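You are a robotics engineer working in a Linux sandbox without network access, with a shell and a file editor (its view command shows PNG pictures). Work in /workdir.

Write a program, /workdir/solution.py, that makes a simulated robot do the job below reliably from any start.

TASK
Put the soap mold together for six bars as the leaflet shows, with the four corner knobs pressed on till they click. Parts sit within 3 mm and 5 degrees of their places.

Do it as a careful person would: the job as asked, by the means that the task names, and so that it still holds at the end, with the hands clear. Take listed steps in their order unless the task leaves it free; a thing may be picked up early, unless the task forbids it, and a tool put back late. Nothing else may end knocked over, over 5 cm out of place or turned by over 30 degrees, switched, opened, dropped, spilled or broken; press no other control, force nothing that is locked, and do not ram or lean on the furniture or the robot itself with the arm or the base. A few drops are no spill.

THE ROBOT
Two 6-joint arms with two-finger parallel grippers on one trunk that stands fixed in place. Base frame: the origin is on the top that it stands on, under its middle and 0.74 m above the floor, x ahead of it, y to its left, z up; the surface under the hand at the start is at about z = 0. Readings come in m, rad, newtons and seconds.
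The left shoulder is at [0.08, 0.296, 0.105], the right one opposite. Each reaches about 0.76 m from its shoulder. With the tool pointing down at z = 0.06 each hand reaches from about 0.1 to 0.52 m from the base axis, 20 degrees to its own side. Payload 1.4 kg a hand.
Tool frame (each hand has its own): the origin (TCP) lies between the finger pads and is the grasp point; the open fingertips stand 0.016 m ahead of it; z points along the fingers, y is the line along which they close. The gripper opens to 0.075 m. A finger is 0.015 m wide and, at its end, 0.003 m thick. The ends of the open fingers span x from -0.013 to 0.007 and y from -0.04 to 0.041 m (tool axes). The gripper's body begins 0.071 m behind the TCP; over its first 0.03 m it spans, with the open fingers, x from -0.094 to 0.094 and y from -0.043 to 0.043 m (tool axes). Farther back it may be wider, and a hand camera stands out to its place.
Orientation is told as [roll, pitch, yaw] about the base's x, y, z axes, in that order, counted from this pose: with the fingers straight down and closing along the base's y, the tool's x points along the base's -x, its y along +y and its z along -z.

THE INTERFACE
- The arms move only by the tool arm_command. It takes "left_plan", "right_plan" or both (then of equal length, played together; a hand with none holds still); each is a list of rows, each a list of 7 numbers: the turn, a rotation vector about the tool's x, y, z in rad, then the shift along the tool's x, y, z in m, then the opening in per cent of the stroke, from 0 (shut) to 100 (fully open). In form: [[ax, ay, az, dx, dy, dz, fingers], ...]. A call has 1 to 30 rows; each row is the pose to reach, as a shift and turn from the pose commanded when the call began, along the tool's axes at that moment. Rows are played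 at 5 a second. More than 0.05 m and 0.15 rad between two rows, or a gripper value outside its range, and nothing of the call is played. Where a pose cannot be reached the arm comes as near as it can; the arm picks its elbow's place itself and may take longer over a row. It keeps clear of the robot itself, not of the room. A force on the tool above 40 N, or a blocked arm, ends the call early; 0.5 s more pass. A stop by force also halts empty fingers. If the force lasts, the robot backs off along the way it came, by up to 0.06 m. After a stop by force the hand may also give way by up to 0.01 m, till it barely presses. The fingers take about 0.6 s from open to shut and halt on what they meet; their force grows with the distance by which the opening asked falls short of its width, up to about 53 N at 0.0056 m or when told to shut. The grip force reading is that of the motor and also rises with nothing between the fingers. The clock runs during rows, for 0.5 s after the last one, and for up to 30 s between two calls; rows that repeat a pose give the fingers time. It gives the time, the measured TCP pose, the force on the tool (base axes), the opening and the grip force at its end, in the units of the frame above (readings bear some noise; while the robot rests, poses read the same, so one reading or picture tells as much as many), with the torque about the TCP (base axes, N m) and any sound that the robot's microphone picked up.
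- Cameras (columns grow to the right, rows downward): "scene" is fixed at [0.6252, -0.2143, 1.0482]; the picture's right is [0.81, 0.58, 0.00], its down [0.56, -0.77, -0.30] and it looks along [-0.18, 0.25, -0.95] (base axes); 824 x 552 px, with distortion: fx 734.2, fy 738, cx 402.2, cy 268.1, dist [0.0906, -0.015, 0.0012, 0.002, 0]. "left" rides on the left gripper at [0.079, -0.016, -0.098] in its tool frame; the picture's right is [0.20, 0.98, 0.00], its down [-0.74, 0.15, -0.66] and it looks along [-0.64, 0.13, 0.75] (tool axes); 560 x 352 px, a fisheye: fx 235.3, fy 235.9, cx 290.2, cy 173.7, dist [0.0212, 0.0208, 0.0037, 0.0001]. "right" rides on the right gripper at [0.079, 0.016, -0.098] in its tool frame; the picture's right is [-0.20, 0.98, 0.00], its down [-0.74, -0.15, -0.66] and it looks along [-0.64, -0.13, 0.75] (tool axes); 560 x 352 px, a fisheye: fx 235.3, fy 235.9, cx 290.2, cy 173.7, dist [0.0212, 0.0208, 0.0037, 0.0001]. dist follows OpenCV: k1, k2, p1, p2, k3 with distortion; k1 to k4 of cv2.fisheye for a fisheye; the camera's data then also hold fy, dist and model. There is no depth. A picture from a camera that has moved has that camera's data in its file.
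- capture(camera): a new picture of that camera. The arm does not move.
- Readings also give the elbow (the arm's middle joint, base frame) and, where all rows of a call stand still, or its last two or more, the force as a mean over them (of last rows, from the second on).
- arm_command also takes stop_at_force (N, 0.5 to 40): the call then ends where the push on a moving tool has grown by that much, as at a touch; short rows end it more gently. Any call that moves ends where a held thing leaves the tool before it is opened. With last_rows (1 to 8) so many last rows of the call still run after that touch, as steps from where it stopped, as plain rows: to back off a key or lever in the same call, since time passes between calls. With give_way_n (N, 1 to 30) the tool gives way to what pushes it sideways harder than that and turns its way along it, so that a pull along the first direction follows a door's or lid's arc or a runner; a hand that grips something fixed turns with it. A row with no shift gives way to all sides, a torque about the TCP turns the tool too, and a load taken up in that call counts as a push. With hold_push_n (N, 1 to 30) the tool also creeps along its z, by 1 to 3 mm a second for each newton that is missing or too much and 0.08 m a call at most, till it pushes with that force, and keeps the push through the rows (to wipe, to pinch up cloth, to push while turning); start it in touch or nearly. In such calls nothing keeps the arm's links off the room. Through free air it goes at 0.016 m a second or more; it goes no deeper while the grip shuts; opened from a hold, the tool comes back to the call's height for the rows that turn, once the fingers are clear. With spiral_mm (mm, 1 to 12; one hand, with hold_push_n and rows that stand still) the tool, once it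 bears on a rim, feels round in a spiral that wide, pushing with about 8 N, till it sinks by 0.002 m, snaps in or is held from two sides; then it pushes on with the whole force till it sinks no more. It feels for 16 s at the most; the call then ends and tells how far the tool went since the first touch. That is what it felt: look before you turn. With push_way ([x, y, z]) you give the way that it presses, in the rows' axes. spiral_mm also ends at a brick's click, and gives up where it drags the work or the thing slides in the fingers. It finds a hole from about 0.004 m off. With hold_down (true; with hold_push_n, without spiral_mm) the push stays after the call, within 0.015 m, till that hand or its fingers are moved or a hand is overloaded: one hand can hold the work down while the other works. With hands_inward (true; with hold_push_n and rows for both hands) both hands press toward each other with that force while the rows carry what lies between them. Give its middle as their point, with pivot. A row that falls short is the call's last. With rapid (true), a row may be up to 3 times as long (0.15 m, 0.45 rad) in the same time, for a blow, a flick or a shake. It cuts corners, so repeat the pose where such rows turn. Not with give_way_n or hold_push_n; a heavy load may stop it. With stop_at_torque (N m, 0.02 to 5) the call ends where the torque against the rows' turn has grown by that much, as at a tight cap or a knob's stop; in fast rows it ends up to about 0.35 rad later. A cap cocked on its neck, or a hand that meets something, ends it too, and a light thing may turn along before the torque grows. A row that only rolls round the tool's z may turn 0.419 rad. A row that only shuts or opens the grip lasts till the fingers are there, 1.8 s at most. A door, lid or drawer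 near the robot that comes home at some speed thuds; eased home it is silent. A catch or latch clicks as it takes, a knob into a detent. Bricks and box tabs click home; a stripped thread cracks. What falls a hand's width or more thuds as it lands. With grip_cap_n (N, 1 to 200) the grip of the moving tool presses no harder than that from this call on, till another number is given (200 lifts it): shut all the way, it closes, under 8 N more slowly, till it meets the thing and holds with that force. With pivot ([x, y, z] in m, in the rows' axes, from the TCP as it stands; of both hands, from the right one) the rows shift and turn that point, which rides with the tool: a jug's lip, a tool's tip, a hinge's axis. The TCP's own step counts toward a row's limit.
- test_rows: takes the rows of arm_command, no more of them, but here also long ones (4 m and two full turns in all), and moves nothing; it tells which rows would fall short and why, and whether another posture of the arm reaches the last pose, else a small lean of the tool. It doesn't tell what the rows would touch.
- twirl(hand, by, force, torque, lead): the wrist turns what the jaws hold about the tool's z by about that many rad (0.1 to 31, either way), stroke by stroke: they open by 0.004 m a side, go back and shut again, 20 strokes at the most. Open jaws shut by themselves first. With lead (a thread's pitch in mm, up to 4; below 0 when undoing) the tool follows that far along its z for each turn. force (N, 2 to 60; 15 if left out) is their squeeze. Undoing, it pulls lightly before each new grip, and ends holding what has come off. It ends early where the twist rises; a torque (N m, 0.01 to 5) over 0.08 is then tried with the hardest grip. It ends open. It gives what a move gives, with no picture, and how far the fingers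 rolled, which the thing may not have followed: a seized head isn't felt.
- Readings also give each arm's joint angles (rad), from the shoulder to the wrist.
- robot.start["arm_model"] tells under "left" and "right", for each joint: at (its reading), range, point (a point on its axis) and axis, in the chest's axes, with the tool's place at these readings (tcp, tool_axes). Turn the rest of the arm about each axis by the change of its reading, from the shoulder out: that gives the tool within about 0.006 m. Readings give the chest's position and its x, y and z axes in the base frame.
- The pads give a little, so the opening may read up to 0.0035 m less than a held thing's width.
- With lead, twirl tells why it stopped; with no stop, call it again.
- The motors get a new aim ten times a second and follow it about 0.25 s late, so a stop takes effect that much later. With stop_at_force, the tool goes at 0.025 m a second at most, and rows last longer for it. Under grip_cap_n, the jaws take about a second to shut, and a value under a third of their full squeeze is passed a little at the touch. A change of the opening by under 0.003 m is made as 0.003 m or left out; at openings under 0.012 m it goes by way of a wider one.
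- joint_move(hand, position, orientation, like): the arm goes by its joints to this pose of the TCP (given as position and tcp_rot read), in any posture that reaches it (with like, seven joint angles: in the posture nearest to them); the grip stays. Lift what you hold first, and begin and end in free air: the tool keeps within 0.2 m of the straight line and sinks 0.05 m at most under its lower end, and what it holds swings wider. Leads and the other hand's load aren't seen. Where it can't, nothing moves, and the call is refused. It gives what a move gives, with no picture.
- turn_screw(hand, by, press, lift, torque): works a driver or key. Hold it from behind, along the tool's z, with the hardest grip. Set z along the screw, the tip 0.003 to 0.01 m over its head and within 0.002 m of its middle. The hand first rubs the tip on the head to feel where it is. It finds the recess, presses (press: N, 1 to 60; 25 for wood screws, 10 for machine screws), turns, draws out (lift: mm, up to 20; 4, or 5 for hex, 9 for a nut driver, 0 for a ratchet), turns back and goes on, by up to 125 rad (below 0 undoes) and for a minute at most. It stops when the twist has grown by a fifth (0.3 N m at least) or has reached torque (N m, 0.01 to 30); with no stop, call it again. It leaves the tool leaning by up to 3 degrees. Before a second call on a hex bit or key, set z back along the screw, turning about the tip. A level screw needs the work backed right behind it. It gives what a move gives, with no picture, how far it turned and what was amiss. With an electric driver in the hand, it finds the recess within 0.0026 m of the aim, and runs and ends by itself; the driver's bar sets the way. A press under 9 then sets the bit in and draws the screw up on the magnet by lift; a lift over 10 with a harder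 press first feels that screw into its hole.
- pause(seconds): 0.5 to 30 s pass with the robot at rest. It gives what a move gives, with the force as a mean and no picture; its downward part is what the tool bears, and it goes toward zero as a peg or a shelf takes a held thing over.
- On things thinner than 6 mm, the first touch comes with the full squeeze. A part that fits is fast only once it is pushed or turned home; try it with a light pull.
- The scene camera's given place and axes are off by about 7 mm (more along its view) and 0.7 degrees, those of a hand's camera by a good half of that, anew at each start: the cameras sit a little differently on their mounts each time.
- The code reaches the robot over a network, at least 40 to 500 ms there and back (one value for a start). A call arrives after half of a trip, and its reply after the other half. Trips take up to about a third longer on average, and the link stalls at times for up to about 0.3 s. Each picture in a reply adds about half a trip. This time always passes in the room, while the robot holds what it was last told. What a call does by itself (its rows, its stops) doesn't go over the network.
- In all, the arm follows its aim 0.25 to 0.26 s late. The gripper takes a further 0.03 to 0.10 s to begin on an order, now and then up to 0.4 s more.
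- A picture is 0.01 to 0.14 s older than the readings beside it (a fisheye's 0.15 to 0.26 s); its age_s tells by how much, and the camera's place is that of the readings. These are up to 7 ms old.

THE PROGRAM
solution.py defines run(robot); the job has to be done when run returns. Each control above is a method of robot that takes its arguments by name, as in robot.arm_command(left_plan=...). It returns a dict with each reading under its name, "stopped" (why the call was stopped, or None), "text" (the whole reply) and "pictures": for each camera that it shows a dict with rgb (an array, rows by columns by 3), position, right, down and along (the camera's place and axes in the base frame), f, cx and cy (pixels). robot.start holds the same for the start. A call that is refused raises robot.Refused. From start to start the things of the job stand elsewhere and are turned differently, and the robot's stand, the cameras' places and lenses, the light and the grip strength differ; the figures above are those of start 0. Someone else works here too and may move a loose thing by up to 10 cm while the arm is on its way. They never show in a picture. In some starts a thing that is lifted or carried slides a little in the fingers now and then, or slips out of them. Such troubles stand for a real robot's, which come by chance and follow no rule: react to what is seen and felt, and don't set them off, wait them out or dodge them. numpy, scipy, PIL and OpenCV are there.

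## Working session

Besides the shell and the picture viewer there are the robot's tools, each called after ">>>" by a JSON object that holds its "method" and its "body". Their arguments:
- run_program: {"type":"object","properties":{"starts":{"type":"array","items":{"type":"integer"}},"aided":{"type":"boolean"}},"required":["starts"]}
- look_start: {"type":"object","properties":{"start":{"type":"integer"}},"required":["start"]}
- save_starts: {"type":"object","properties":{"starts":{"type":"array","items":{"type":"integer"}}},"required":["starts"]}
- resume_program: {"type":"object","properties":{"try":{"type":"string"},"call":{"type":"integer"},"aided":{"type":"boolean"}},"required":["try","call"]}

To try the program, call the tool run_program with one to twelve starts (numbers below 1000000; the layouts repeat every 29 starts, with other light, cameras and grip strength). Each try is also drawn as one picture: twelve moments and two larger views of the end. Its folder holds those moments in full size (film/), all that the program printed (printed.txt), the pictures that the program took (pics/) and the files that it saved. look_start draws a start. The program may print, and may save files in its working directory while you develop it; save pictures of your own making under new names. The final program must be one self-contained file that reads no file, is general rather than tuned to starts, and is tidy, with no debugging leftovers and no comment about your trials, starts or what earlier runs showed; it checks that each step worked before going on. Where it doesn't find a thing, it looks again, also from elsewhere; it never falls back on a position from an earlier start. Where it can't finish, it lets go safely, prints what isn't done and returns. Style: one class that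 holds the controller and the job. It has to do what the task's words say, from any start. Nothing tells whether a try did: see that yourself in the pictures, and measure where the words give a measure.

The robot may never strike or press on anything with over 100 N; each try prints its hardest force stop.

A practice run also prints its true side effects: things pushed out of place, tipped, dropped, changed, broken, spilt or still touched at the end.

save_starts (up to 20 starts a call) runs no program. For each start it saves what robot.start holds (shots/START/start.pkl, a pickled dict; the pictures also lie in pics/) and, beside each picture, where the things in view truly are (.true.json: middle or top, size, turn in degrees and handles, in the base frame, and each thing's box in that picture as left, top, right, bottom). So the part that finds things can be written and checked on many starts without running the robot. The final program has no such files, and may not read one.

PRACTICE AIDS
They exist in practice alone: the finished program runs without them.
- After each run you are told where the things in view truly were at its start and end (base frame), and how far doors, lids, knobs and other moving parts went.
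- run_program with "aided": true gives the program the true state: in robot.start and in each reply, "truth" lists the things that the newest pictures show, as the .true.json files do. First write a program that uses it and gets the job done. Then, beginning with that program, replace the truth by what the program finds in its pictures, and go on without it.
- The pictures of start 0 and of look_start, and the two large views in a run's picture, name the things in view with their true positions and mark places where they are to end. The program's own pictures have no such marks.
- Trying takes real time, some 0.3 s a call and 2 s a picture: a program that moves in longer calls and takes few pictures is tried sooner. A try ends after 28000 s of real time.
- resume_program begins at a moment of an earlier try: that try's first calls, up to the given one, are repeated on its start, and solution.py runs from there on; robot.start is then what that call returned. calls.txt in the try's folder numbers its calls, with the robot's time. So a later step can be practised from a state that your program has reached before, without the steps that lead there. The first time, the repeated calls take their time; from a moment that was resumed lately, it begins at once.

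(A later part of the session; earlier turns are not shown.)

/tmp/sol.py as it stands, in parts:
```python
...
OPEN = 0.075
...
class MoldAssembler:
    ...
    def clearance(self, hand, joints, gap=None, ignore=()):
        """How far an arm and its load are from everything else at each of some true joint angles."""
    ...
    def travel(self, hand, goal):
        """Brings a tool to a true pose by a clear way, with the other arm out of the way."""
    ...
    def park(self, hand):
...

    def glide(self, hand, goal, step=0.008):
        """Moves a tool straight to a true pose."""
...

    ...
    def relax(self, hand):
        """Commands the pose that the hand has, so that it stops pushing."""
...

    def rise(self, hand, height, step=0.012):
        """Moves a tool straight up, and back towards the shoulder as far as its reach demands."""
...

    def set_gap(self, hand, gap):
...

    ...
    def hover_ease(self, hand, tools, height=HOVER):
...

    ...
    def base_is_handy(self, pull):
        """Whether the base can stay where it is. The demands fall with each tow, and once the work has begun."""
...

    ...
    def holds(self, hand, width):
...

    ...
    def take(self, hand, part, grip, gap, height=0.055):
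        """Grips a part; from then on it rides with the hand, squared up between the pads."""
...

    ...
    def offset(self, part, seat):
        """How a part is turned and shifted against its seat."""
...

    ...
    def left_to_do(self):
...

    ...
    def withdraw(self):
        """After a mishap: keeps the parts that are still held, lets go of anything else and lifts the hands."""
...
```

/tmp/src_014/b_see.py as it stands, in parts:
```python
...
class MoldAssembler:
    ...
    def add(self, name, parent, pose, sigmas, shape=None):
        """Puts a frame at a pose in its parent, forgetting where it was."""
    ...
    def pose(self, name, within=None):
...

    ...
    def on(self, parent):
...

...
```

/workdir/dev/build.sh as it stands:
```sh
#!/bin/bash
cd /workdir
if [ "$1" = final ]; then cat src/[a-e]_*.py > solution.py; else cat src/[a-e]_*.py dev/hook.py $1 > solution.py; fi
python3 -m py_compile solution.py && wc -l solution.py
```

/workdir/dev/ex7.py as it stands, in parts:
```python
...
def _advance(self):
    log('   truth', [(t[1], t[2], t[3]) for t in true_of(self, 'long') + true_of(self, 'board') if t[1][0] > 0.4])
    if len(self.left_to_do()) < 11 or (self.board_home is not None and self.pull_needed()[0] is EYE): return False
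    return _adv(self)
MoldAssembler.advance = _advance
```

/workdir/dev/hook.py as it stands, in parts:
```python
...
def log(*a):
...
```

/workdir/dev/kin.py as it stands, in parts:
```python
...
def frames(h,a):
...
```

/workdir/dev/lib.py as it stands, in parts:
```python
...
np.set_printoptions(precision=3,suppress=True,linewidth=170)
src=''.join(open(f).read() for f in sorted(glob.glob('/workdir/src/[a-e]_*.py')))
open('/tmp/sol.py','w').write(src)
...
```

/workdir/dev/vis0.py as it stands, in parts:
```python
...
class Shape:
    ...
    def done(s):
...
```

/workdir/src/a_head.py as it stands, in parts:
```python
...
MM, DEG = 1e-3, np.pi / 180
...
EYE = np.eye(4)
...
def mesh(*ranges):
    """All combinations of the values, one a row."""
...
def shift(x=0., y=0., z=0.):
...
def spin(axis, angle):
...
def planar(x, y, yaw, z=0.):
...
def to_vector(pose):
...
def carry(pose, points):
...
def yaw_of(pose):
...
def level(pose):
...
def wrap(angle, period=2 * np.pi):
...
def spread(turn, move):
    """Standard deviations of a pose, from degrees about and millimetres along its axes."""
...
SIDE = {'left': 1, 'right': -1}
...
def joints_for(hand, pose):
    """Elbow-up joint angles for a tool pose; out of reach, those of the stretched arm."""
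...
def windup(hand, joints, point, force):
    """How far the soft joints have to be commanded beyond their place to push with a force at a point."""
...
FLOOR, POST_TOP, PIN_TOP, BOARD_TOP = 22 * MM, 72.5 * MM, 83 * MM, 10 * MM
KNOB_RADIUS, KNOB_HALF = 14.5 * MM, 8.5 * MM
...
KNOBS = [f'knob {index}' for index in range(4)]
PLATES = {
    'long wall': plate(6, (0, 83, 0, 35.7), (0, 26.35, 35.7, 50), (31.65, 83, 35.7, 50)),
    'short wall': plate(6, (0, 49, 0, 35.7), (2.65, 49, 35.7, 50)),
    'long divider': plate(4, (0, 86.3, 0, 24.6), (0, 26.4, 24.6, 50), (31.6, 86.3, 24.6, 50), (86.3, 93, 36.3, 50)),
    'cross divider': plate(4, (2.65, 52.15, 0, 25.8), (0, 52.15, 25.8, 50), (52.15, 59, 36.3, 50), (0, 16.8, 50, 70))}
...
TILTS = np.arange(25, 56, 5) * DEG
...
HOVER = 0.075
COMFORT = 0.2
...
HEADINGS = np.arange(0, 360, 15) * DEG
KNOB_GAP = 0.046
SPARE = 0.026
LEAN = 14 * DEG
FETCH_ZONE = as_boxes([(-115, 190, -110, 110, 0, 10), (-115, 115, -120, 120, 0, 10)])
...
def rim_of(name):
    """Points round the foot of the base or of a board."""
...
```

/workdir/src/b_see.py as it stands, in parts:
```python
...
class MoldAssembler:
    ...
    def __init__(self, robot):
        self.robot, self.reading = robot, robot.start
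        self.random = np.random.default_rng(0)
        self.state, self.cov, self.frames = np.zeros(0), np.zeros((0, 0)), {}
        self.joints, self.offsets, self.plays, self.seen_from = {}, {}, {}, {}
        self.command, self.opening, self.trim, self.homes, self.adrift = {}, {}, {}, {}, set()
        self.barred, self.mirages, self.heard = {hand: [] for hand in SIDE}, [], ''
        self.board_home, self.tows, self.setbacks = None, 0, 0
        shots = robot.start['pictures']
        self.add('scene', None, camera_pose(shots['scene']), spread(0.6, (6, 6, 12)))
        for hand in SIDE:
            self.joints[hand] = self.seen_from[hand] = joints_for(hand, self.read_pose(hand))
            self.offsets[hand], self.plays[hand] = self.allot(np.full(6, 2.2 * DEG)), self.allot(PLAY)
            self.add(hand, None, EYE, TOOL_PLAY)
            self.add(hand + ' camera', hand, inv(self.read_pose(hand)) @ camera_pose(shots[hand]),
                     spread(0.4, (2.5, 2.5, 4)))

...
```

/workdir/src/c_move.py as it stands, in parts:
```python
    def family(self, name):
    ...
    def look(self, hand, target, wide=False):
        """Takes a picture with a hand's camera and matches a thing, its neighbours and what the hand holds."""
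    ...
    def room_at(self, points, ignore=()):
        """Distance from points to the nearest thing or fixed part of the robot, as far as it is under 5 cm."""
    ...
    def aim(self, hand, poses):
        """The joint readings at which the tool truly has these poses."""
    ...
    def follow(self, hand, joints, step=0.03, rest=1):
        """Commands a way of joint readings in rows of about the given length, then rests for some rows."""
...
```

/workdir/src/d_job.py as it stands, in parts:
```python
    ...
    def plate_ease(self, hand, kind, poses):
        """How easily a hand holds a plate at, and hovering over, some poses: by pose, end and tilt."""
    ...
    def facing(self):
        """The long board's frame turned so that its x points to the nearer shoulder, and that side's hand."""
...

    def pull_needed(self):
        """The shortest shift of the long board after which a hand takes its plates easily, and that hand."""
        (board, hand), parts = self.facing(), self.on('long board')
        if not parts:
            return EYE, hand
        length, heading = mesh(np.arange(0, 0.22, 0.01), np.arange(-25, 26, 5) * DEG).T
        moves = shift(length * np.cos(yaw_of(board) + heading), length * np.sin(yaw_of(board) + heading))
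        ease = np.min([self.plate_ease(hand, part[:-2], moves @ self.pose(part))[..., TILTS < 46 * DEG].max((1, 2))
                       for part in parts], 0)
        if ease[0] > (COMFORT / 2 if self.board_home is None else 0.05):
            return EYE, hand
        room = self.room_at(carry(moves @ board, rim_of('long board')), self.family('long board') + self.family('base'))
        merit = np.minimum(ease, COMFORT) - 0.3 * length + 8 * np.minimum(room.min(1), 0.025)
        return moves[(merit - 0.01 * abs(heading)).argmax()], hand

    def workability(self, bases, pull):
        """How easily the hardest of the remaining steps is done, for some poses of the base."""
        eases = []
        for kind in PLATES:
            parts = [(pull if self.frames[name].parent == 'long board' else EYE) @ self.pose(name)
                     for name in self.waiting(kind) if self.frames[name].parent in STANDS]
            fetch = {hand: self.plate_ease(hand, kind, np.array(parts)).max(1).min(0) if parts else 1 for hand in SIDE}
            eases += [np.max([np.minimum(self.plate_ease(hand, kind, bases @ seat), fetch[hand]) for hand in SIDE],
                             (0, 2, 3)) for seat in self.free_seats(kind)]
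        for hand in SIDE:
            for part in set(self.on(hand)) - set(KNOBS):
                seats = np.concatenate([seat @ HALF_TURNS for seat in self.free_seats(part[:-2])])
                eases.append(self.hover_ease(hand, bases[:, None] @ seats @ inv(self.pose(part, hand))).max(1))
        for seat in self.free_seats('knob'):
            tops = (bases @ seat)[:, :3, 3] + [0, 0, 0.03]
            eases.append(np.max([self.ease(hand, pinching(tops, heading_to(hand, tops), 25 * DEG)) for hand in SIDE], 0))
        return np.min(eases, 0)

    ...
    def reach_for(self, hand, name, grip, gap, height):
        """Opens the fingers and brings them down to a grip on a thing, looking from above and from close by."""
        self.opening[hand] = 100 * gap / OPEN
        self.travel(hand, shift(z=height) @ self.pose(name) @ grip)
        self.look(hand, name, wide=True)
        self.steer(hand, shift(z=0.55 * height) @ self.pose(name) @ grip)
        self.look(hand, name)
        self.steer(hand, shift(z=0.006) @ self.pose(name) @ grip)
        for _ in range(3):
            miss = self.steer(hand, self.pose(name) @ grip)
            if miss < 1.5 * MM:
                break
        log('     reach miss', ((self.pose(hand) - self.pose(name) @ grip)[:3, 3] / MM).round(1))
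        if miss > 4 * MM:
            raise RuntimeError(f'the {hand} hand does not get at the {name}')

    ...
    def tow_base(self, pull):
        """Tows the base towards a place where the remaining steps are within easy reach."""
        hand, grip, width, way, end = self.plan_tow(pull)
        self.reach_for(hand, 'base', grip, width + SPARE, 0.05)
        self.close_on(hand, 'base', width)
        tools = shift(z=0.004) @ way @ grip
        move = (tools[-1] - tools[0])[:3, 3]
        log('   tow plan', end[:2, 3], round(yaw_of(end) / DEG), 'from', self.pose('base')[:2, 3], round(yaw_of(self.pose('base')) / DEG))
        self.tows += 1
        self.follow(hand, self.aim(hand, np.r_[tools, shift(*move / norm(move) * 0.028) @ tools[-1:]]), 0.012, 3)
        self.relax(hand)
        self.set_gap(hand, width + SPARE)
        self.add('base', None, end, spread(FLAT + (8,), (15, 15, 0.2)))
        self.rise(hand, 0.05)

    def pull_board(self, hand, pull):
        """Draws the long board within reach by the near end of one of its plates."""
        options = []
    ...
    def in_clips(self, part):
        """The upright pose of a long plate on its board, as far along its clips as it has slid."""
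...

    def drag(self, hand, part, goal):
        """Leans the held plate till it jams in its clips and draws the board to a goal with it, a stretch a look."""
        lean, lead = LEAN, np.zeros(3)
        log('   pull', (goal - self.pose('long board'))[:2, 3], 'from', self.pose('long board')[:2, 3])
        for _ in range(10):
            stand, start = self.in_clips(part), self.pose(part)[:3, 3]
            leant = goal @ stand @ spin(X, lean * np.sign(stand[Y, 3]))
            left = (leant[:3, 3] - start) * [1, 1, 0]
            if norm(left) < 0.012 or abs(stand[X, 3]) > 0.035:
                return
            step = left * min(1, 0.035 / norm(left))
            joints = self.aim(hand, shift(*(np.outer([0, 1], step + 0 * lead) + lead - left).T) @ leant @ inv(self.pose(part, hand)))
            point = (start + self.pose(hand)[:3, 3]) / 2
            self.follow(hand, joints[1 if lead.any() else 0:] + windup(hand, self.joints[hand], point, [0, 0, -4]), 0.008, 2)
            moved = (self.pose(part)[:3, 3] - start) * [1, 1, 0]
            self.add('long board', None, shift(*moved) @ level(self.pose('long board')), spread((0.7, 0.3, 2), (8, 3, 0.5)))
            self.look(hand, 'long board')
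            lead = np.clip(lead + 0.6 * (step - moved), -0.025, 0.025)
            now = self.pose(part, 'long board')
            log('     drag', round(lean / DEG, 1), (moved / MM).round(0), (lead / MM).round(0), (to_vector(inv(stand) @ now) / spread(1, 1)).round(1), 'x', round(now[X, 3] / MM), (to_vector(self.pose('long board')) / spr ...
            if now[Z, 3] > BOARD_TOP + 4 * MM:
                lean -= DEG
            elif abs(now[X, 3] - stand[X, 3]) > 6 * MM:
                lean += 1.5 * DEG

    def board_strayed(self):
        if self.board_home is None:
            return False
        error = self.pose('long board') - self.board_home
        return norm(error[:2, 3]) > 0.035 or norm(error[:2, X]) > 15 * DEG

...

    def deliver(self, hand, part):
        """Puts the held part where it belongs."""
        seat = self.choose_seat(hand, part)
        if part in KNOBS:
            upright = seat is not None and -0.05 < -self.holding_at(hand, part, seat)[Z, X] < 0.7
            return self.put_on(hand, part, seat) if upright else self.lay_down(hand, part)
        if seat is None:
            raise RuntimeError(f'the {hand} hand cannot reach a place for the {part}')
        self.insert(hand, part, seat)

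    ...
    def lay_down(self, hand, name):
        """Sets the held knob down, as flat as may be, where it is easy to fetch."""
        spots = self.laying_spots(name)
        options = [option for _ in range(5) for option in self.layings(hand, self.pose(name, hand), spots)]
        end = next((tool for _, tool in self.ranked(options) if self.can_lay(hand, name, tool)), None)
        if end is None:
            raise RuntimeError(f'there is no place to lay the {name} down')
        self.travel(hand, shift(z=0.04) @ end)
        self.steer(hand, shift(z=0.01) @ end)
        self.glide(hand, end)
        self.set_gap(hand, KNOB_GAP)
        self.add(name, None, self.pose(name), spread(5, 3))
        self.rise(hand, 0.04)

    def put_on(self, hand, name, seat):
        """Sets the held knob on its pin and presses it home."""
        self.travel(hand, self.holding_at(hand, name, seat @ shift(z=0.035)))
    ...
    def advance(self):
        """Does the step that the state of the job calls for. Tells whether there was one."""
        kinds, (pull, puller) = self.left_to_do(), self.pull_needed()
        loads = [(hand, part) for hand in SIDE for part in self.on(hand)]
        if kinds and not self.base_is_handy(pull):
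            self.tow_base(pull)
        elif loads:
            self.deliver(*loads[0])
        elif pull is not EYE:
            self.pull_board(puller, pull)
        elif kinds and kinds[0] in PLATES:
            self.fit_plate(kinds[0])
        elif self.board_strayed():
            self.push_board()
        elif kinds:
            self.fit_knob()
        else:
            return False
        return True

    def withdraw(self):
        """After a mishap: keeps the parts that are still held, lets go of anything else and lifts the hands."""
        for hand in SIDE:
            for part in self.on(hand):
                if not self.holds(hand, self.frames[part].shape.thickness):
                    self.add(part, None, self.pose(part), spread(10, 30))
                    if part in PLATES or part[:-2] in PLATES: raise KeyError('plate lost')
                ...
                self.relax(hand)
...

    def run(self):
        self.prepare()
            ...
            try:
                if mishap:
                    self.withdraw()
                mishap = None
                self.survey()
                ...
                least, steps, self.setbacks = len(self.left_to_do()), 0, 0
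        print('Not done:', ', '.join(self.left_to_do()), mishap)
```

```bash
cd /workdir; for s in 0 9 13 12; do echo == $s; grep -E "!!|pull \[|drag|tow plan|   at |#[0-9]+ arm|slip" runs/016_start$s/log.txt | cut -c1-210 | head -44; done
```

```text
== 0
   at base [0.544 0.002] 84 | long board [0.783 0.103] 2 | short board [0.23  0.101] -5 knobs 4
   tow plan [ 0.451 -0.179] 111 from [ 0.541 -0.001] 84
   at base [ 0.419 -0.169] 133 | long board [0.78  0.102] 2 | short board [0.227 0.098] -4 knobs 4
   pull [-0.15   0.008] from [0.784 0.098]
     slip gain 2.1
     drag 14.0 [-27.  -0.   0.] [-5.  1.  0.] [ 6.1 -1.8 -0.6 -0.9  0.1  3. ] x 0 [  0.3   0.    5.9 763.7  97.5  -0. ] [6.3, -1.6, 4.2]
     drag 14.0 [-29.  -2.  -0.] [-8.  4.  0.] [ 6.  -2.3 -0.6  0.4 -0.   3.8] x 0 [  0.2   0.    5.6 734.6  95.1  -0. ] [6.5, 0.2, 3.5]
     drag 14.0 [-31.  -1.  -0.] [-11.   7.   0.] [ 6.1 -2.5 -0.7 -0.3 -0.   4.5] x 0 [  0.2   0.1   5.3 703.5  94.1  -0. ] [3.4, -0.9, 3.2]
     drag 13.0 [-33.   3.  -0.] [-11.   9.   0.] [ 5.9 -2.7 -0.5 -0.2  0.2  4.6] x -1 [  0.2   0.    4.9 670.5  97.2  -0. ] [3.6, -0.8, 2.6]
     drag 12.0 [-33.   7.  -0.] [-11.  11.   0.] [ 5.6 -2.5 -0.2 -0.   0.4  4.5] x -1 [  0.1  -0.    4.1 637.3 104.4  -0. ] [3.3, -1.3, 1.2]
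   at base [ 0.42  -0.171] 133 | long board [0.64  0.107] 3 | short board [0.23  0.097] -5 knobs 4
== 9
   at base [0.494 0.011] 68 | long board [0.766 0.117] 0 | short board [0.223 0.103] 0 knobs 4
   tow plan [ 0.441 -0.164] 119 from [0.494 0.009] 69
   at base [ 0.421 -0.149] 124 | long board [0.767 0.117] 1 | short board [0.215 0.096] -3 knobs 4
   pull [-0.13  -0.001] from [0.772 0.112]
     drag 14.0 [-28.   5.  -0.] [-4. -3.  0.] [ 6.8 -1.3 -0.9 -2.5 -0.5  2.9] x -2 [  0.4  -0.1   5.2 753.2 115.2  -0.1] [6.0, 0.5, 4.2]
     slip gain 2.6
     drag 14.0 [-29.  -9.  -0.] [-8.  1.  0.] [ 6.5 -1.9 -1.   0.5 -0.7  3.8] x -2 [  0.4  -0.2   4.4 723.9 106.2  -0.1] [5.3, 0.0, 3.1]
     drag 14.0 [-33.  -4.  -0.] [-9.  5.  0.] [ 6.4 -2.5 -1.   0.4 -0.6  4.5] x -1 [  0.3   0.    4.3 691.6 101.9  -0. ] [3.6, 0.5, 3.2]
     drag 13.0 [-31.   1.  -0.] [-11.   9.   0.] [ 6.1 -2.9 -1.   0.3 -0.6  5.1] x -1 [  0.2   0.    3.8 660.6 102.8  -0. ] [6.2, -2.9, 2.7]
     drag 12.0 [-13.   3.  -0.] [-12.  12.   0.] [ 5.7 -3.1 -0.8  0.5 -0.5  5.2] x -1 [  0.2   0.1   3.1 647.3 105.9  -0.1] [3.6, -1.4, 2.8]
   at base [ 0.425 -0.15 ] 124 | long board [0.644 0.104] 2 | short board [0.22  0.097] -4 knobs 4
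   tow plan [ 0.412 -0.18 ] 110 from [ 0.426 -0.152] 124
   at base [ 0.421 -0.175] 112 | long board [0.644 0.103] 2 | short board [0.22  0.094] -4 knobs 4
   pull [-0.03  -0.001] from [0.645 0.103]
     slip gain 5.0
     drag 14.0 [-20.  -4.   0.] [-6.  2.  0.] [ 5.1  0.4  1.1 -0.   1.7 -0.2] x 1 [  0.6  -0.1   4.3 627.4  97.4  -0. ] [4.8, 0.5, 5.7]
     drag 14.0 [-1.  0.  0.] [-13.   3.   0.] [ 5.   0.   0.8  1.2  1.2 -0.1] x 2 [  2.2  -0.4   4.5 623.5  97.9   0.2] [5.0, 1.7, 5.8]
   at base [ 0.423 -0.174] 112 | long board [0.617 0.093] 5 | short board [0.221 0.094] -4 knobs 4
== 13
   at base [0.47 0.  ] 74 | long board [0.74  0.084] 9 | short board [0.215 0.087] -0 knobs 4
   tow plan [ 0.41  -0.215] 82 from [0.473 0.002] 74
   at base [ 0.415 -0.207] 82 | long board [0.742 0.086] 9 | short board [0.218 0.087] -0 knobs 4
   tow plan [ 0.329 -0.203] 109 from [ 0.415 -0.206] 82
   at base [ 0.323 -0.18 ] 120 | long board [0.743 0.085] 9 | short board [0.218 0.087] -0 knobs 4
!! mishap the left hand does not get at the long divider 2
   at base [ 0.326 -0.181] 119 | long board [0.746 0.082] 9 | short board [0.222 0.086] -0 knobs 4
   pull [-0.18  -0.011] from [0.747 0.082]
     slip gain 6.2
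     drag 14.0 [-21.   3.   0.] [-8. -3.  0.] [ 5.4 -2.3  0.1 -3.6  0.8  4.8] x -1 [  0.4   0.1  13.2 732.4  84.2  -0. ] [-2.2, 4.1, 3.9]
     drag 13.0 [-25. -10.  -0.] [-14.   2.   0.] [ 5.3 -2.8 -0.7  0.  -0.5  5.7] x -1 [  0.3   0.   13.5 707.7  74.2  -0. ] [4.4, -0.4, 3.9]
     drag 12.0 [-31.  -6.  -0.] [-17.   5.   0.] [ 5.2 -3.3 -0.4 -0.3 -0.4  6.5] x -2 [  0.2  -0.   12.5 676.1  67.9  -0. ] [4.5, -0.4, 2.8]
     drag 11.0 [-33.  -2.  -0.] [-18.   7.   0.] [ 4.8 -3.3 -0.1 -0.1  0.2  6.6] x -2 [  0.2   0.   11.8 642.6  65.9  -0. ] [4.3, -0.3, 2.7]
     drag 10.0 [-35.   2.  -0.] [-18.   8.   0.] [ 4.7 -3.3  0.1 -0.1  0.7  6.7] x -2 [  0.2   0.   11.1 607.8  67.   -0. ] [4.4, -0.2, 1.7]
     drag 9.0 [-36.   4.  -0.] [-17.   7.   0.] [ 4.6 -3.   0.3 -0.3  1.   6.4] x -2 [  0.1  -0.   10.5 571.2  70.6  -0. ] [3.1, -1.1, 2.2]
   at base [ 0.326 -0.181] 119 | long board [0.573 0.068] 11 | short board [0.222 0.087] -0 knobs 4
== 12
   at base [ 0.486 -0.002] 120 | long board [0.783 0.097] 3 | short board [0.224 0.094] 0 knobs 4
   tow plan [ 0.447 -0.188] 157 from [ 0.485 -0.002] 120
   at base [ 0.436 -0.165] 171 | long board [0.783 0.096] 3 | short board [0.219 0.091] -2 knobs 4
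   pull [-0.188 -0.027] from [0.786 0.093]
     slip gain 5.0
     drag 14.0 [-26.   1.  -0.] [-5. -4.  0.] [ 5.5 -2.8 -0.2  1.7  0.1  9.1] x 1 [  0.    0.    8.  770.1  92.9  -0.1] [-4.5, 3.8, 1.7]
     slip gain 5.3
     drag 13.0 [-25. -10.  -0.] [-11.  -1.   0.] [ 5.2 -4.1 -0.3 -2.1  0.   7.3] x -1 [  0.1  -0.    7.5 744.7  83.4  -0.1] [6.0, 0.2, 4.1]
     drag 12.0 [-27.  -7.  -0.] [-16.   1.   0.] [ 5.2 -3.2 -0.2  0.3  0.4  6. ] x 0 [  0.    0.    7.2 717.8  76.2  -0. ] [3.8, -0.2, 1.9]
     drag 11.0 [-35.  -6.  -0.] [-16.   3.   0.] [ 5.1 -3.1 -0.2  0.1  0.5  5.8] x 0 [ -0.1   0.    6.3 682.6  69.9  -0. ] [4.1, -0.4, 2.3]
     drag 10.0 [-35.  -3.  -0.] [-16.   4.   0.] [ 4.7 -2.7 -0.1 -0.1  0.8  5.3] x 0 [ -0.   -0.1   5.8 647.   66.2  -0.1] [2.9, 0.9, 1.0]
     slip gain 3.5
     drag 9.0 [-36.  -2.  -0.] [-15.   4.   0.] [ 4.1 -2.5  0.2 -0.   0.9  5.1] x 0 [ -0.1   0.    5.4 610.9  64.1  -0.1] [4.8, -0.7, 1.5]
   at base [ 0.439 -0.166] 170 | long board [0.606 0.063] 4 | short board [0.224 0.092] -3 knobs 4
   pull [-0.03  -0.002] from [0.607 0.061]
     slip gain 10.0
     drag 14.0 [-19.  -2.   0.] [-6. -0.  0.] [ 5.3 -1.6  0.7  3.6  1.9  1. ] x 5 [  0.4   0.1   7.8 588.4  58.5   0.1] [3.5, 1.9, 6.0]
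   at base [ 0.442 -0.169] 171 | long board [0.59  0.059] 9 | short board [0.224 0.087] -2 knobs 4
   tow plan [ 0.341 -0.215] 169 from [ 0.439 -0.168] 170
   at base [ 0.333 -0.22 ] 170 | long board [0.589 0.059] 8 | short board [0.223 0.089] -2 knobs 4
   pull [-0.04  -0.002] from [0.589 0.059]
     drag 14.0 [-21. -12.   0.] [-8.  6.  0.] [ 5.4 -0.   0.   1.1  0.6  0.6] x 3 [  0.6  -0.1  12.  568.3  47.    0. ] [5.0, -0.2, 4.4]
     drag 14.0 [-10.  -2.   0.] [-14.  12.   0.] [ 5.  -0.7 -0.2  0.2  0.4  1.5] x 3 [  0.6  -0.3  12.  558.   45.5  -0.1] [4.7, -0.4, 4.3]
     drag 14.0 [-6.  3. -0.] [-15.  17.   0.] [ 5.  -1.2 -0.4 -0.   0.1  2.2] x 3 [  0.4   0.1  12.  552.7  48.8  -0.1] [5.8, -0.8, 3.6]
   at base [ 0.333 -0.22 ] 170 | long board [0.553 0.047] 12 | short board [0.223 0.09 ] -3 knobs 4
   pull [-0.03   0.004] from [0.554 0.047]
     slip gain 2.6
     drag 14.0 [-15.  -6.   0.] [-9.  5.  0.] [ 5.5 -0.3  0.   2.8  0.8  0.8] x 4 [  0.5   0.3  16.2 538.   40.9   0.1] [10.2, -3.0, 7.6]
     drag 14.0 [-3. -0.  0.] [-15.  11.   0.] [ 5.1 -0.6 -0.3  0.1  0.3  1.2] x 4 [  0.6  -0.   16.4 534.4  41.2   0. ] [-0.6, 5.0, 2.5]
     slip gain 2.1
     drag 14.0 [-4.  0.  0.] [-18.  17.   0.] [ 4.9 -1.3 -0.3  0.1 -0.   2.2] x 4 [  0.4   0.2  16.2 530.5  41.9   0. ] [5.3, -1.9, 3.0]
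   at base [ 0.333 -0.22 ] 170 | long board [0.53 0.04] 17 | short board [0.224 0.09 ] -3 knobs 4
   pull [-0.02   0.003] from [0.53 0.04]
     slip gain 2.4
     drag 14.0 [-2. -8.  0.] [-11.   7.   0.] [ 5.5 -0.5  0.   2.2  0.5  1.1] x 7 [  0.7   0.3  20.2 528.7  31.9   0.1] [-3.8, 8.8, 1.6]
     drag 14.0 [-10.  -2.  -0.] [-15.  14.   0.] [ 5.3 -0.7 -0.2 -0.1  0.1  1.5] x 7 [  0.5   0.2  20.  519.6  29.7  -0. ] [-2.1, 4.6, 2.2]
     slip gain 2.1
     drag 14.0 [-5.  3.  0.] [-17.  20.   0.] [ 5.  -1.1 -0.5 -0.  -0.1  2.1] x 7 [  0.4   0.2  19.8 514.5  33.5   0. ] [4.2, -2.6, 4.0]
   at base [ 0.333 -0.22 ] 170 | long board [0.514 0.031] 20 | short board [0.224 0.09 ] -3 knobs 4
   pull [-0.08   0.007] from [0.514 0.031]
     drag 14.0 [ -9. -12.   0.] [-16.   9.   0.] [ 6.6 -3.7  0.2  0.7  1.8  2.5] x 8 [  0.6   0.4  22.9 506.9  19.2   0.1] [1.7, 0.2, 0.3]
     drag 14.0 [-20.   2.  -0.] [-24.  13.   0.] [ 6.4 -3.8  0.1  0.4  1.2  2.3] x 8 [  0.4   0.3  23.1 487.5  22.    0.1] [9.6, -5.1, 2.6]
     slip gain 2.8
     drag 14.0 [-13.   2.   0.] [-25.  17.   0.] [ 4.7 -5.4  0.3 -0.2  1.5  4.6] x 8 [  0.3   0.3  22.7 476.3  23.9  -0. ] [11.1, -3.4, 1.7]
```

```bash
cd /workdir && for s in 19 28; do echo == $s; grep -E "!!|pull \[|drag|tow plan|   at |#[0-9]+ arm" runs/016_start$s/log.txt | cut -c1-170 | head -24; done; grep -h "reach miss" runs/016_start*/log.txt | tr -d '\n' | sed 's/reach miss//g; s/  */ /g'; echo; grep -B6 "mishap" runs/016_start13/log.txt | cut -c1-150; awk '$1>=36 && $1<=46' runs/016_start13/trace.txt
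```

```text
== 19
   at base [0.515 0.095] 169 | long board [0.805 0.106] 0 | short board [0.234 0.096] -0 knobs 4
   tow plan [ 0.484 -0.057] 142 from [0.516 0.094] 169
   at base [ 0.499 -0.04 ] 141 | long board [0.806 0.104] 0 | short board [0.235 0.096] -0 knobs 4
   tow plan [ 0.43  -0.186] 110 from [ 0.495 -0.041] 141
   at base [ 0.418 -0.179] 115 | long board [0.803 0.1  ] -0 | short board [0.232 0.096] -1 knobs 4
   pull [-0.18   0.001] from [0.801 0.102]
     drag 14.0 [-28.   4.  -0.] [-4. -2.  0.] [ 5.4 -2.3  0.1 -0.7  0.6  4.2] x 1 [  0.4   0.1   4.8 779.  104.8  -0. ] [4.9, 0.5, 3.1]
     drag 13.0 [-29.  -4.  -0.] [-8. -0.  0.] [ 5.5 -2.3  0.  -0.6  0.7  4.2] x 1 [  0.4   0.    4.  748.8 100.7  -0. ] [4.4, -0.2, 3.1]
     drag 12.0 [-32.  -2.  -0.] [-10.   1.   0.] [ 5.4 -2.4  0.1 -0.1  0.6  4.4] x 1 [  0.3   0.    3.4 716.1  99.   -0. ] [4.8, -0.4, 2.4]
     drag 11.0 [-34.  -1.  -0.] [-10.   3.   0.] [ 5.2 -2.4  0.1 -0.1  0.6  4.4] x 1 [  0.2  -0.    2.9 681.7  97.7  -0. ] [5.1, -1.1, 2.3]
     drag 10.0 [-33.   1.  -0.] [-11.   4.   0.] [ 4.8 -2.3  0.2 -0.1  0.9  4.2] x 1 [  0.2   0.    2.6 648.5  98.4  -0. ] [3.7, -0.1, 0.8]
     drag 9.0 [-24.   2.  -0.] [-11.   5.   0.] [ 4.3 -1.9  0.3  0.2  0.9  3.7] x 1 [  0.1  -0.    2.1 624.  100.2  -0.1] [2.7, 0.5, 0.9]
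   at base [ 0.417 -0.18 ] 115 | long board [0.626 0.103] 1 | short board [0.229 0.094] -1 knobs 4
== 28
   at base [0.517 0.016] 105 | long board [0.778 0.086] 12 | short board [0.232 0.089] -1 knobs 4
   tow plan [ 0.421 -0.189] 148 from [0.518 0.016] 105
   at base [ 0.431 -0.176] 136 | long board [0.778 0.085] 12 | short board [0.229 0.087] -3 knobs 4
   tow plan [ 0.369 -0.182] 160 from [ 0.432 -0.176] 136
   at base [ 0.37  -0.162] 165 | long board [0.78  0.085] 12 | short board [0.23  0.087] -3 knobs 4
   pull [-0.21  -0.008] from [0.783 0.083]
     drag 14.0 [-24.  -5.   0.] [-6.  2.  0.] [ 6.5 -1.3 -0.2 -2.4  1.9  1.3] x -2 [  0.3  -0.1  15.3 765.3  78.3  -0. ] [4.8, -0.8, 2.8]
     drag 14.0 [-29.  -5.  -0.] [-10.   5.   0.] [ 6.4 -1.6 -0.1  0.1  2.1  1.8] x -2 [  0.1   0.1  14.9 736.4  73.5   0. ] [4.4, 0.0, 2.3]
     drag 14.0 [-31.  -4.   0.] [-13.   7.   0.] [ 5.6 -1.5  0.3 -2.3  2.3  2.2] x -5 [  0.1   0.1  14.6 705.5  70.    0. ] [4.9, -0.4, 3.1]
     drag 14.0 [-33.  -3.  -0.] [-14.  10.   0.] [ 5.8 -1.9  0.3 -0.4  2.1  2.9] x -5 [  0.1   0.1  14.  672.4  66.7   0. ] [4.5, -1.3, 1.9]
     drag 14.0 [-33.  -1.   0.] [-15.  11.   0.] [ 5.8 -2.1  0.2  0.   2.1  3.2] x -5 [  0.1   0.1  14.2 639.6  66.1   0. ] [4.1, -0.1, 1.4]
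     drag 14.0 [-34.   1.  -0.] [-15.  13.   0.] [ 5.7 -2.   0.3 -0.1  2.1  3.3] x -5 [  0.1   0.1  14.2 605.5  67.2   0. ] [4.0, -0.9, 0.8]
     drag 14.0 [-31.   4.   0.] [-15.  15.   0.] [ 5.8 -1.2  0.3  1.5  1.7  3.3] x -4 [  0.   -0.2  13.6 572.5  70.6  -0. ] [3.6, -1.4, 1.8]
   at base [ 0.372 -0.162] 165 | long board [0.57  0.072] 13 | short board [0.233 0.087] -3 knobs 4
 [ 0.3 0.3 -0.4] [0.3 0.3 0.3] [-0.6 -0.4 -0.3] [0.3 0.2 0.4] [ 0.4 0.2 -0.2] [ 0. -0.5 -0.7] [-0.2 0.2 -2.6] [-0.7 0.7 -0.3] [ 0.5 0.4 -1.2] [0.1 0.4 0.2] [ 1. 0.3 -0.5] [ 0. 0.9 -0.5] [-0.5 0. -4.5] [ 0.3 0.4 -1.4] [0.7 0.2 0.2] [-0.3 0.3 -0.6] [ 0.1 -0. 1.3] [ 0.5 -0.2 0.7] [0.4 0.2 0. ] [-0.5 -0.5 -3.1] [ 0.5 -0. 0.2] [-0.9 0.5 0.9] [-0.5 -0. -0. ] [-0.5 -0.5 -0.8]
   truth [([0.758, 0.029, 0.035], 9.0, 0), ([0.747, 0.098, 0.035], 9.0, 0), ([0.736, 0.167, 0.035], 9.0, 0)]
> pull_board #36 t=89 ['left']
> reach_for #36 t=89 ['left', 'long divider 2', 0.04, 0.035]
  #38 t=98 left camera: long_divider_2=0.73/128 long_board=0.77/248 long_wall_0=0.90/133 long_wall_1=0.84/120
  #40 t=100 left camera: long_divider_2=0.71/138 long_board=0.77/299 long_wall_0=0.85/138 long_wall_1=0.87/128
     reach miss [-0.5  0.  -4.5]
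!! mishap the left hand does not get at the long divider 2
37 98.0 left [0.653, 0.1457, 0.0893] [0.009, -0.792, 0.148] [-1.3, -0.2, 0.7] 0.0399
39 100.4 left [0.6616, 0.155, 0.0723] [-0.012, -0.779, 0.194] [-1.0, -0.3, 0.1] 0.0399
41 102.6 left [0.6639, 0.1557, 0.056] [-0.033, -0.778, 0.216] [0.1, -1.5, 0.1] 0.0399
42 103.8 left [0.6627, 0.156, 0.0474] [-0.028, -0.768, 0.206] [-1.3, 0.7, -0.5] 0.0399
43 104.9 left [0.6628, 0.1559, 0.0452] [-0.03, -0.771, 0.21] [1.6, -0.5, 0.0] 0.0399
44 106.0 left [0.6623, 0.1558, 0.0449] [-0.028, -0.769, 0.208] [-8.7, 3.2, -2.3] 0.0399
```

```bash
cd /workdir && cat > dev/ed.py <<'EOF'
def sub(f, a, b):
    s=open(f).read(); assert s.count(a)==1,(f,a,s.count(a)); open(f,'w').write(s.replace(a,b))
def between(f, a, b, new):
    s=open(f).read(); i=s.index(a); j=s.index(b,i); open(f,'w').write(s[:i]+new+s[j:])
A,B,C,D=['/workdir/src/'+x for x in ('a_head.py','b_see.py','c_move.py','d_job.py')]
EOF
cd dev && python3 - <<'EOF'
from ed import *
sub(A,"LEAN = 14 * DEG","LEAN = 11 * DEG")
between(D,"    def pull_needed(self):","    def workability(",'''    def pull_needed(self):
        """The least shift and turn of the long board after which a hand takes its plates easily, and that hand."""
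        def fetching(moves, steepest):
            return np.min([self.plate_ease(hand, part[:-2], moves @ self.pose(part))[..., TILTS < steepest].max((-1, -2))
                           for part in parts], 0)

        (board, hand), parts = self.facing(), self.on('long board')
        if not parts or fetching(EYE, 51 * DEG) > (COMFORT if self.board_home is None else 0.06):
            return EYE, hand
        length, heading, turn = mesh(np.arange(0.03, 0.22, 0.015), np.arange(-24, 25, 8) * DEG, np.arange(-5, 6) * 3 * DEG).T
        moves = board @ planar(length * np.cos(heading), length * np.sin(heading), turn) @ inv(board)
        room = self.room_at(carry(moves @ board, rim_of('long board')), ['long board', *parts, *self.family('base')])
        merit = np.minimum(fetching(moves, 46 * DEG), 0.25) + 8 * np.minimum(room.min(1), 0.018)
        return moves[(merit - 0.5 * length - 0.01 * abs(heading) - 0.04 * abs(turn)).argmax()], hand

''')
between(D,"    def drag(self","    def board_strayed(",'''    def drag(self, hand, part, goal):
        """Leans the held plate till it jams in its clips and draws the board to a goal with it, a stretch a look."""
        lean, lead = LEAN, np.zeros(3)
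        log('   pull', goal[:2, 3], round(yaw_of(goal) / DEG), 'from', self.pose('long board')[:2, 3], round(yaw_of(self.pose('long board')) / DEG))
        for stretch in range(10):
            board, stand, start = level(self.pose('long board')), self.in_clips(part), self.pose(part)[:3, 3]
            left = norm(((goal - board) @ stand)[:2, 3])
            if left < 0.008 or abs(stand[X, 3]) > 0.035:
                return
            turn = np.clip(2 * wrap(yaw_of(goal) - yaw_of(board)), -8 * DEG, 8 * DEG)
            step = ((goal - board) @ stand)[:3, 3] * min(1, 0.035 / left)
            leant = shift(*lead) @ board @ stand @ spin(Z, turn) @ spin(X, lean * np.sign(stand[Y, 3]))
            tools = shift(*np.outer([1] if stretch else [0, 1], step).T) @ leant @ inv(self.pose(part, hand))
            self.follow(hand, self.aim(hand, tools) + windup(hand, self.joints[hand], start, [0, 0, -3.5]), 0.008, 2)
            moved = (self.pose(part)[:3, 3] - start) * [1, 1, 0]
            self.add('long board', None, level(self.pose(part)) @ inv(level(stand)), spread((0.7, 0.3, 2), (8, 3, 0.5)))
            self.look(hand, 'long board')
            lead = np.clip(lead + 0.6 * (step - moved), -0.025, 0.025)
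            now = self.pose(part, 'long board')
            log('     drag', round(lean / DEG, 1), (moved / MM).round(0), (lead / MM).round(0), (to_vector(inv(stand) @ now) / spread(1, 1)).round(1), 'x', round(now[X, 3] / MM), (to_vector(self.pose('long board')) / spread(1, 1)).round(1), self.reading[hand + '_force'])
            if now[Z, 3] > BOARD_TOP + 5 * MM:
                lean -= 1.5 * DEG
            elif abs(now[X, 3] - stand[X, 3]) > 6 * MM:
                lean += 2 * DEG

''')
sub(D,"        if miss > 4 * MM:","        if miss > (4 if name in KNOBS else 6) * MM:")
EOF
sed -i 's/o=f.{n} pull {pull\[:2,3\]} ./o=f"{n} pull {(pull@m.pose("long board")-m.pose("long board"))[:2,3]} {yaw_of(pull)\/DEG:.0f} "/' t4.py; sed -i "s/m.pose(\"long board\")/m.pose('long board')/g" t4.py
export OMP_NUM_THREADS=1 OPENBLAS_NUM_THREADS=1; (python3 t4.py $(seq 0 14) > /tmp/a.txt &  sleep 3; python3 t4.py $(seq 15 28) > /tmp/b.txt; wait); cat /tmp/a.txt /tmp/b.txt
```

```text
0 pull [-0.15  -0.005] -6 (0.54,0.00,84) w-0.04 r-2 [r t25] -2 (0.45,-0.18,-69) w0.35 r45  3.2s 170
1 pull [-0.135  0.007] -6 (0.51,0.08,-62) w-0.04 r-2 [r t35] 19 (0.47,-0.17,-67) w0.28 r29  3.9s 185
2 pull [0. 0.] 0 (0.31,0.22,-1) w0.12 r117 [l t-0] 63 (0.32,0.18,9) w0.35 r74  3.3s 186
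3 pull [-0.135  0.009] -15 (0.48,0.03,7) w-0.04 r-2 [r t45] 21 (0.45,-0.16,-47) w0.26 r24  4.0s 186
4 pull [-0.15   0.001] -6 (0.54,0.01,71) w-0.04 r-2 [r t25] -2 (0.43,-0.18,-72) w0.38 r45  3.4s 186
5 pull [-0.12  -0.003] -12 (0.50,0.05,19) w-0.04 r-2 [l t50] 16 (0.44,-0.14,-31) w0.24 r63  4.2s 186
6 pull [-0.15 -0.01] -3 (0.51,0.05,-56) w-0.04 r-2 [r t30] 26 (0.46,-0.18,-69) w0.33 r36  3.7s 189
7 pull [-0.135 -0.002] -9 (0.50,0.01,-4) w-0.04 r-2 [r t45] 16 (0.45,-0.17,-55) w0.32 r49  3.7s 189
8 pull [-0.119  0.012] -12 (0.49,0.07,-34) w-0.04 r-2 [r t35] 26 (0.46,-0.17,-62) w0.29 r44  3.9s 189
9 pull [-0.134 -0.02 ] -6 (0.49,0.01,69) w-0.04 r-2 [r t40] 30 (0.44,-0.17,-61) w0.39 r35  3.4s 189
10 pull [-0.135  0.007] -6 (0.51,-0.01,-11) w-0.04 r-2 [r t45] 27 (0.44,-0.18,-61) w0.40 r55  3.5s 189
11 pull [-0.105  0.005] -3 (0.45,0.08,-79) w-0.04 r-2 [r t20] 43 (0.45,-0.17,-80) w0.22 r50  3.9s 189
12 pull [-0.15  -0.008] -9 (0.48,-0.00,-60) w-0.04 r-2 [r t20] 17 (0.45,-0.20,-67) w0.32 r61  3.3s 190
13 pull [-0.119  0.015] -9 (0.47,0.00,74) w-0.04 r-2 [r t40] 19 (0.46,-0.18,-64) w0.34 r38  3.2s 190
14 pull [-0.12  -0.009] -3 (0.53,0.00,-88) w-0.04 r-2 [r t25] 32 (0.45,-0.19,-83) w0.05 r62 [r t25] 44 (0.42,-0.17,-70) w0.43 r51  5.9s 190
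15 pull [-0.105  0.005] -3 (0.48,0.01,2) w-0.04 r-2 [r t40] 22 (0.43,-0.17,-51) w0.39 r55  3.9s 170
16 pull [-0.135  0.004] 0 (0.51,0.08,-2) w-0.04 r-2 [r t50] -1 (0.45,-0.16,-35) w0.21 r33  4.8s 186
17 pull [-0.119 -0.012] -0 (0.50,0.07,-90) w-0.04 r-2 [r t25] 20 (0.46,-0.19,-68) w0.30 r45  4.0s 186
18 pull [-0.149 -0.017] -9 (0.50,0.04,69) w-0.04 r-2 [r t25] 25 (0.43,-0.20,-78) w0.25 r67  3.4s 186
19 pull [-0.18  -0.002] -3 (0.51,0.10,-10) w-0.04 r-2 [l t45] -2 (0.45,-0.10,-62) w0.28 r-2 [l t45] 15 (0.46,-0.19,-70) w0.27 r56  7.6s 186
20 pull [-0.165 -0.001] -0 (0.52,0.09,10) w-0.04 r-2 [l t50] 24 (0.47,-0.09,-49) w-0.04 r-2 [r t15] 31 (0.41,-0.17,-72) w0.44 r38  6.7s 188
21 pull [-0.15  -0.001] 0 (0.51,0.06,58) w-0.04 r-2 [l t30] 14 (0.45,-0.16,-80) w0.24 r23  4.2s 188
22 pull [0. 0.] 0 (0.32,0.23,21) w0.38 r106  0.0s 190
23 pull [-0.135  0.008] -12 (0.50,0.09,-13) w-0.04 r-2 [l t45] -2 (0.47,-0.08,-54) w-0.04 r-2 [l t30] 13 (0.43,-0.21,-28) w0.15 r115  8.5s 190
24 pull [-0.15   0.005] -6 (0.50,0.06,-15) w-0.04 r-2 [r t50] -1 (0.44,-0.20,-42) w0.32 r78  3.7s 190
25 pull [0. 0.] 0 (0.42,0.21,88) w-0.04 r74 [l t15] 30 (0.41,0.19,80) w0.28 r47  3.8s 190
26 pull [-0.149 -0.014] -0 (0.49,0.09,-16) w-0.04 r-2 [r t50] -1 (0.45,-0.16,-39) w0.23 r41  3.9s 190
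27 pull [-0.12  -0.007] -9 (0.49,0.02,69) w-0.04 r-2 [r t15] 31 (0.43,-0.18,-83) w0.25 r54  3.1s 190
28 pull [-0.15   0.011] -15 (0.51,0.02,-75) w-0.04 r-2 [l t35] 21 (0.45,-0.18,-71) w0.34 r45  3.1s 190
```

```bash
cd /workdir/dev && python3 - <<'EOF'
from ed import *
sub(B,"self.board_home, self.tows, self.setbacks = None, 0, 0","self.board_home, self.unchecked, self.tows, self.setbacks = None, None, 0, 0")
sub(D,"""        self.relax(hand)
        self.set_gap(hand, 0.02)
        self.add(part, 'base', seat, spread((1, 1, 0.5), (0.6, 0.6, 3)))
        self.rise(hand, 0.06)
        self.look(hand, part)
        log('   end', part, (self.offset(part, seat) / spread(1, 1)).round(1))
""","""        self.relax(hand)
        self.let_go(hand, part, seat, 0.02)
""")
sub(D,"""        self.set_gap(hand, KNOB_GAP)
        self.add(name, 'base', seat, spread((1, 1, 0), (0.5, 0.5, 3)))
        self.rise(hand, 0.04)
        self.look(hand, name)
        log('   end', name, (self.offset(name, seat) / spread(1, 1)).round(1))
""","""        self.let_go(hand, name, seat, KNOB_GAP)
""")
sub(D,"""    def deliver(self, hand, part):""","""    def let_go(self, hand, part, seat, gap):
        \"\"\"Leaves the held part in its seat and checks it.\"\"\"
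        self.set_gap(hand, gap)
        self.unchecked = hand, part, self.pose(hand, part), gap
        self.add(part, 'base', seat, spread((1, 1, 0.5), (0.6, 0.6, 3)))
        self.rise(hand, 0.05)
        self.check()

    def check(self):
        \"\"\"Looks whether the part that was put in last is home. A plate that stands high is taken out again.\"\"\"
        hand, part, grip, gap = self.unchecked
        if norm(self.pose(hand, part)[:3, 3]) > 0.15:
            self.travel(hand, shift(z=0.05) @ self.pose(part) @ grip)
        self.look(hand, part)
        self.unchecked, error = None, self.offset(part, self.frames[part].rest)
        log('   end', part, (error / spread(1, 1)).round(1))
        if part not in KNOBS and error[5] + abs(error[Y]) * self.frames[part].shape.half > 3.5 * MM:
            self.take(hand, part, grip, gap)
            self.rise(hand, HOVER, 0.005)

    def deliver(self, hand, part):""")
sub(D,"""        if kinds and not self.base_is_handy(pull):""","""        if self.unchecked:
            self.check()
        elif kinds and not self.base_is_handy(pull):""")
sub(D,"""    def run(self):""","""    def set_aside(self, hand, part):
        \"\"\"Sets a held part down on a free spot of the table.\"\"\"
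        spots = planar(*mesh(np.arange(0.2, 0.56, 0.04), np.arange(-0.28, 0.3, 0.04), HEADINGS[::2]).T)
        tools = spots @ shift(z=MM + KNOB_HALF * (part in KNOBS)) @ inv(self.pose(part, hand))
        for tool in tools[np.argsort(-self.hover_ease(hand, tools, 0.04))[:300]]:
            if self.clearance(hand, joints_for(hand, shift(z=0.01) @ tool), KNOB_GAP) > 0.008:
                self.travel(hand, shift(z=0.04) @ tool)
                self.glide(hand, tool)
                self.set_gap(hand, KNOB_GAP)
                self.add(part, None, self.pose(part), spread(3, 3))
                return self.rise(hand, 0.06)

    def give_up(self, reason):
        \"\"\"Empties and parks the hands, and tells what is not done.\"\"\"
        undone = self.left_to_do() + ['the long board is not back in its place'] * self.board_strayed()
        for hand in SIDE:
            try:
                self.withdraw(hand)
                for part in self.on(hand):
                    self.set_aside(hand, part)
                self.park(hand)
            except (RuntimeError, self.robot.Refused) as error:
                undone.append(str(error))
        print(f"Gave up, as {reason or 'nothing brings the job on'}. Not done: {', '.join(undone)}.")

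    def run(self):""")
between(D,"    def withdraw(self):","    def set_aside(",'''    def withdraw(self, hand):
        """After a mishap: keeps a part that is still held, lets go of anything else and lifts the hand."""
        for part in self.on(hand):
            if not self.holds(hand, self.frames[part].shape.thickness):
                self.add(part, None, self.pose(part), spread(10, 30))
                if part[:-2] in PLATES: raise KeyError('plate lost')
        if abs(self.joints[hand] - self.homes[hand]).max() > 0.1:
            self.relax(hand)
            if not self.on(hand):
                self.set_gap(hand, min(self.gap(hand) + 0.014, OPEN))
            self.rise(hand, max(0.15 - self.pose(hand)[Z, 3], 0))

''')
sub(D,"""                if mishap:
                    self.withdraw()
""","""                for hand in SIDE if mishap else ():
                    self.withdraw(hand)
""")
sub(D,"        print('Not done:', ', '.join(self.left_to_do()), mishap)\n","        self.give_up(mishap)\n")
sub(D,"            return False\n        error = self.pose('long board') - self.board_home\n        return norm(error[:2, 3]) > 0.035 or norm(error[:2, X]) > 15 * DEG","            return False\n        error = self.pose('long board') - self.board_home\n        return bool(norm(error[:2, 3]) > 0.035 or norm(error[:2, X]) > 15 * DEG)")
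EOF
cat > sumry.sh <<'EOF'
#!/bin/bash
# usage: sumry.sh RUN
for d in /workdir/runs/$1_*; do
  echo "== $(basename $d) $(tail -1 $d/printed.txt | cut -c1-150) | $(tail -1 $d/log.txt | cut -c1-60)"
  echo "   tows $(grep -c '^> tow_base' $d/log.txt) pulls $(grep -c '^> pull_board' $d/log.txt) pushes $(grep -c '^> push_board' $d/log.txt) lays $(grep -c '^> lay_down' $d/log.txt) sways $(grep -c 'down [1-4]' $d/log.txt) press $(grep pressed $d/log.txt | awk '{printf "%s%s ",$2,($3=="True"?"":"!")}') ends $(grep '^   end' $d/log.txt | sed 's/.* \(-\?[0-9.]*\) *\]/\1/' | tr '\n' ' ')"
  grep -n -E "!!|#[0-9]+ (arm|joint).*(stopped|reach|thud|left|slip)" $d/log.txt | cut -c1-190 | head -8
done
EOF
chmod +x sumry.sh; cd ..; dev/build.sh
```

```text
1852 solution.py
```

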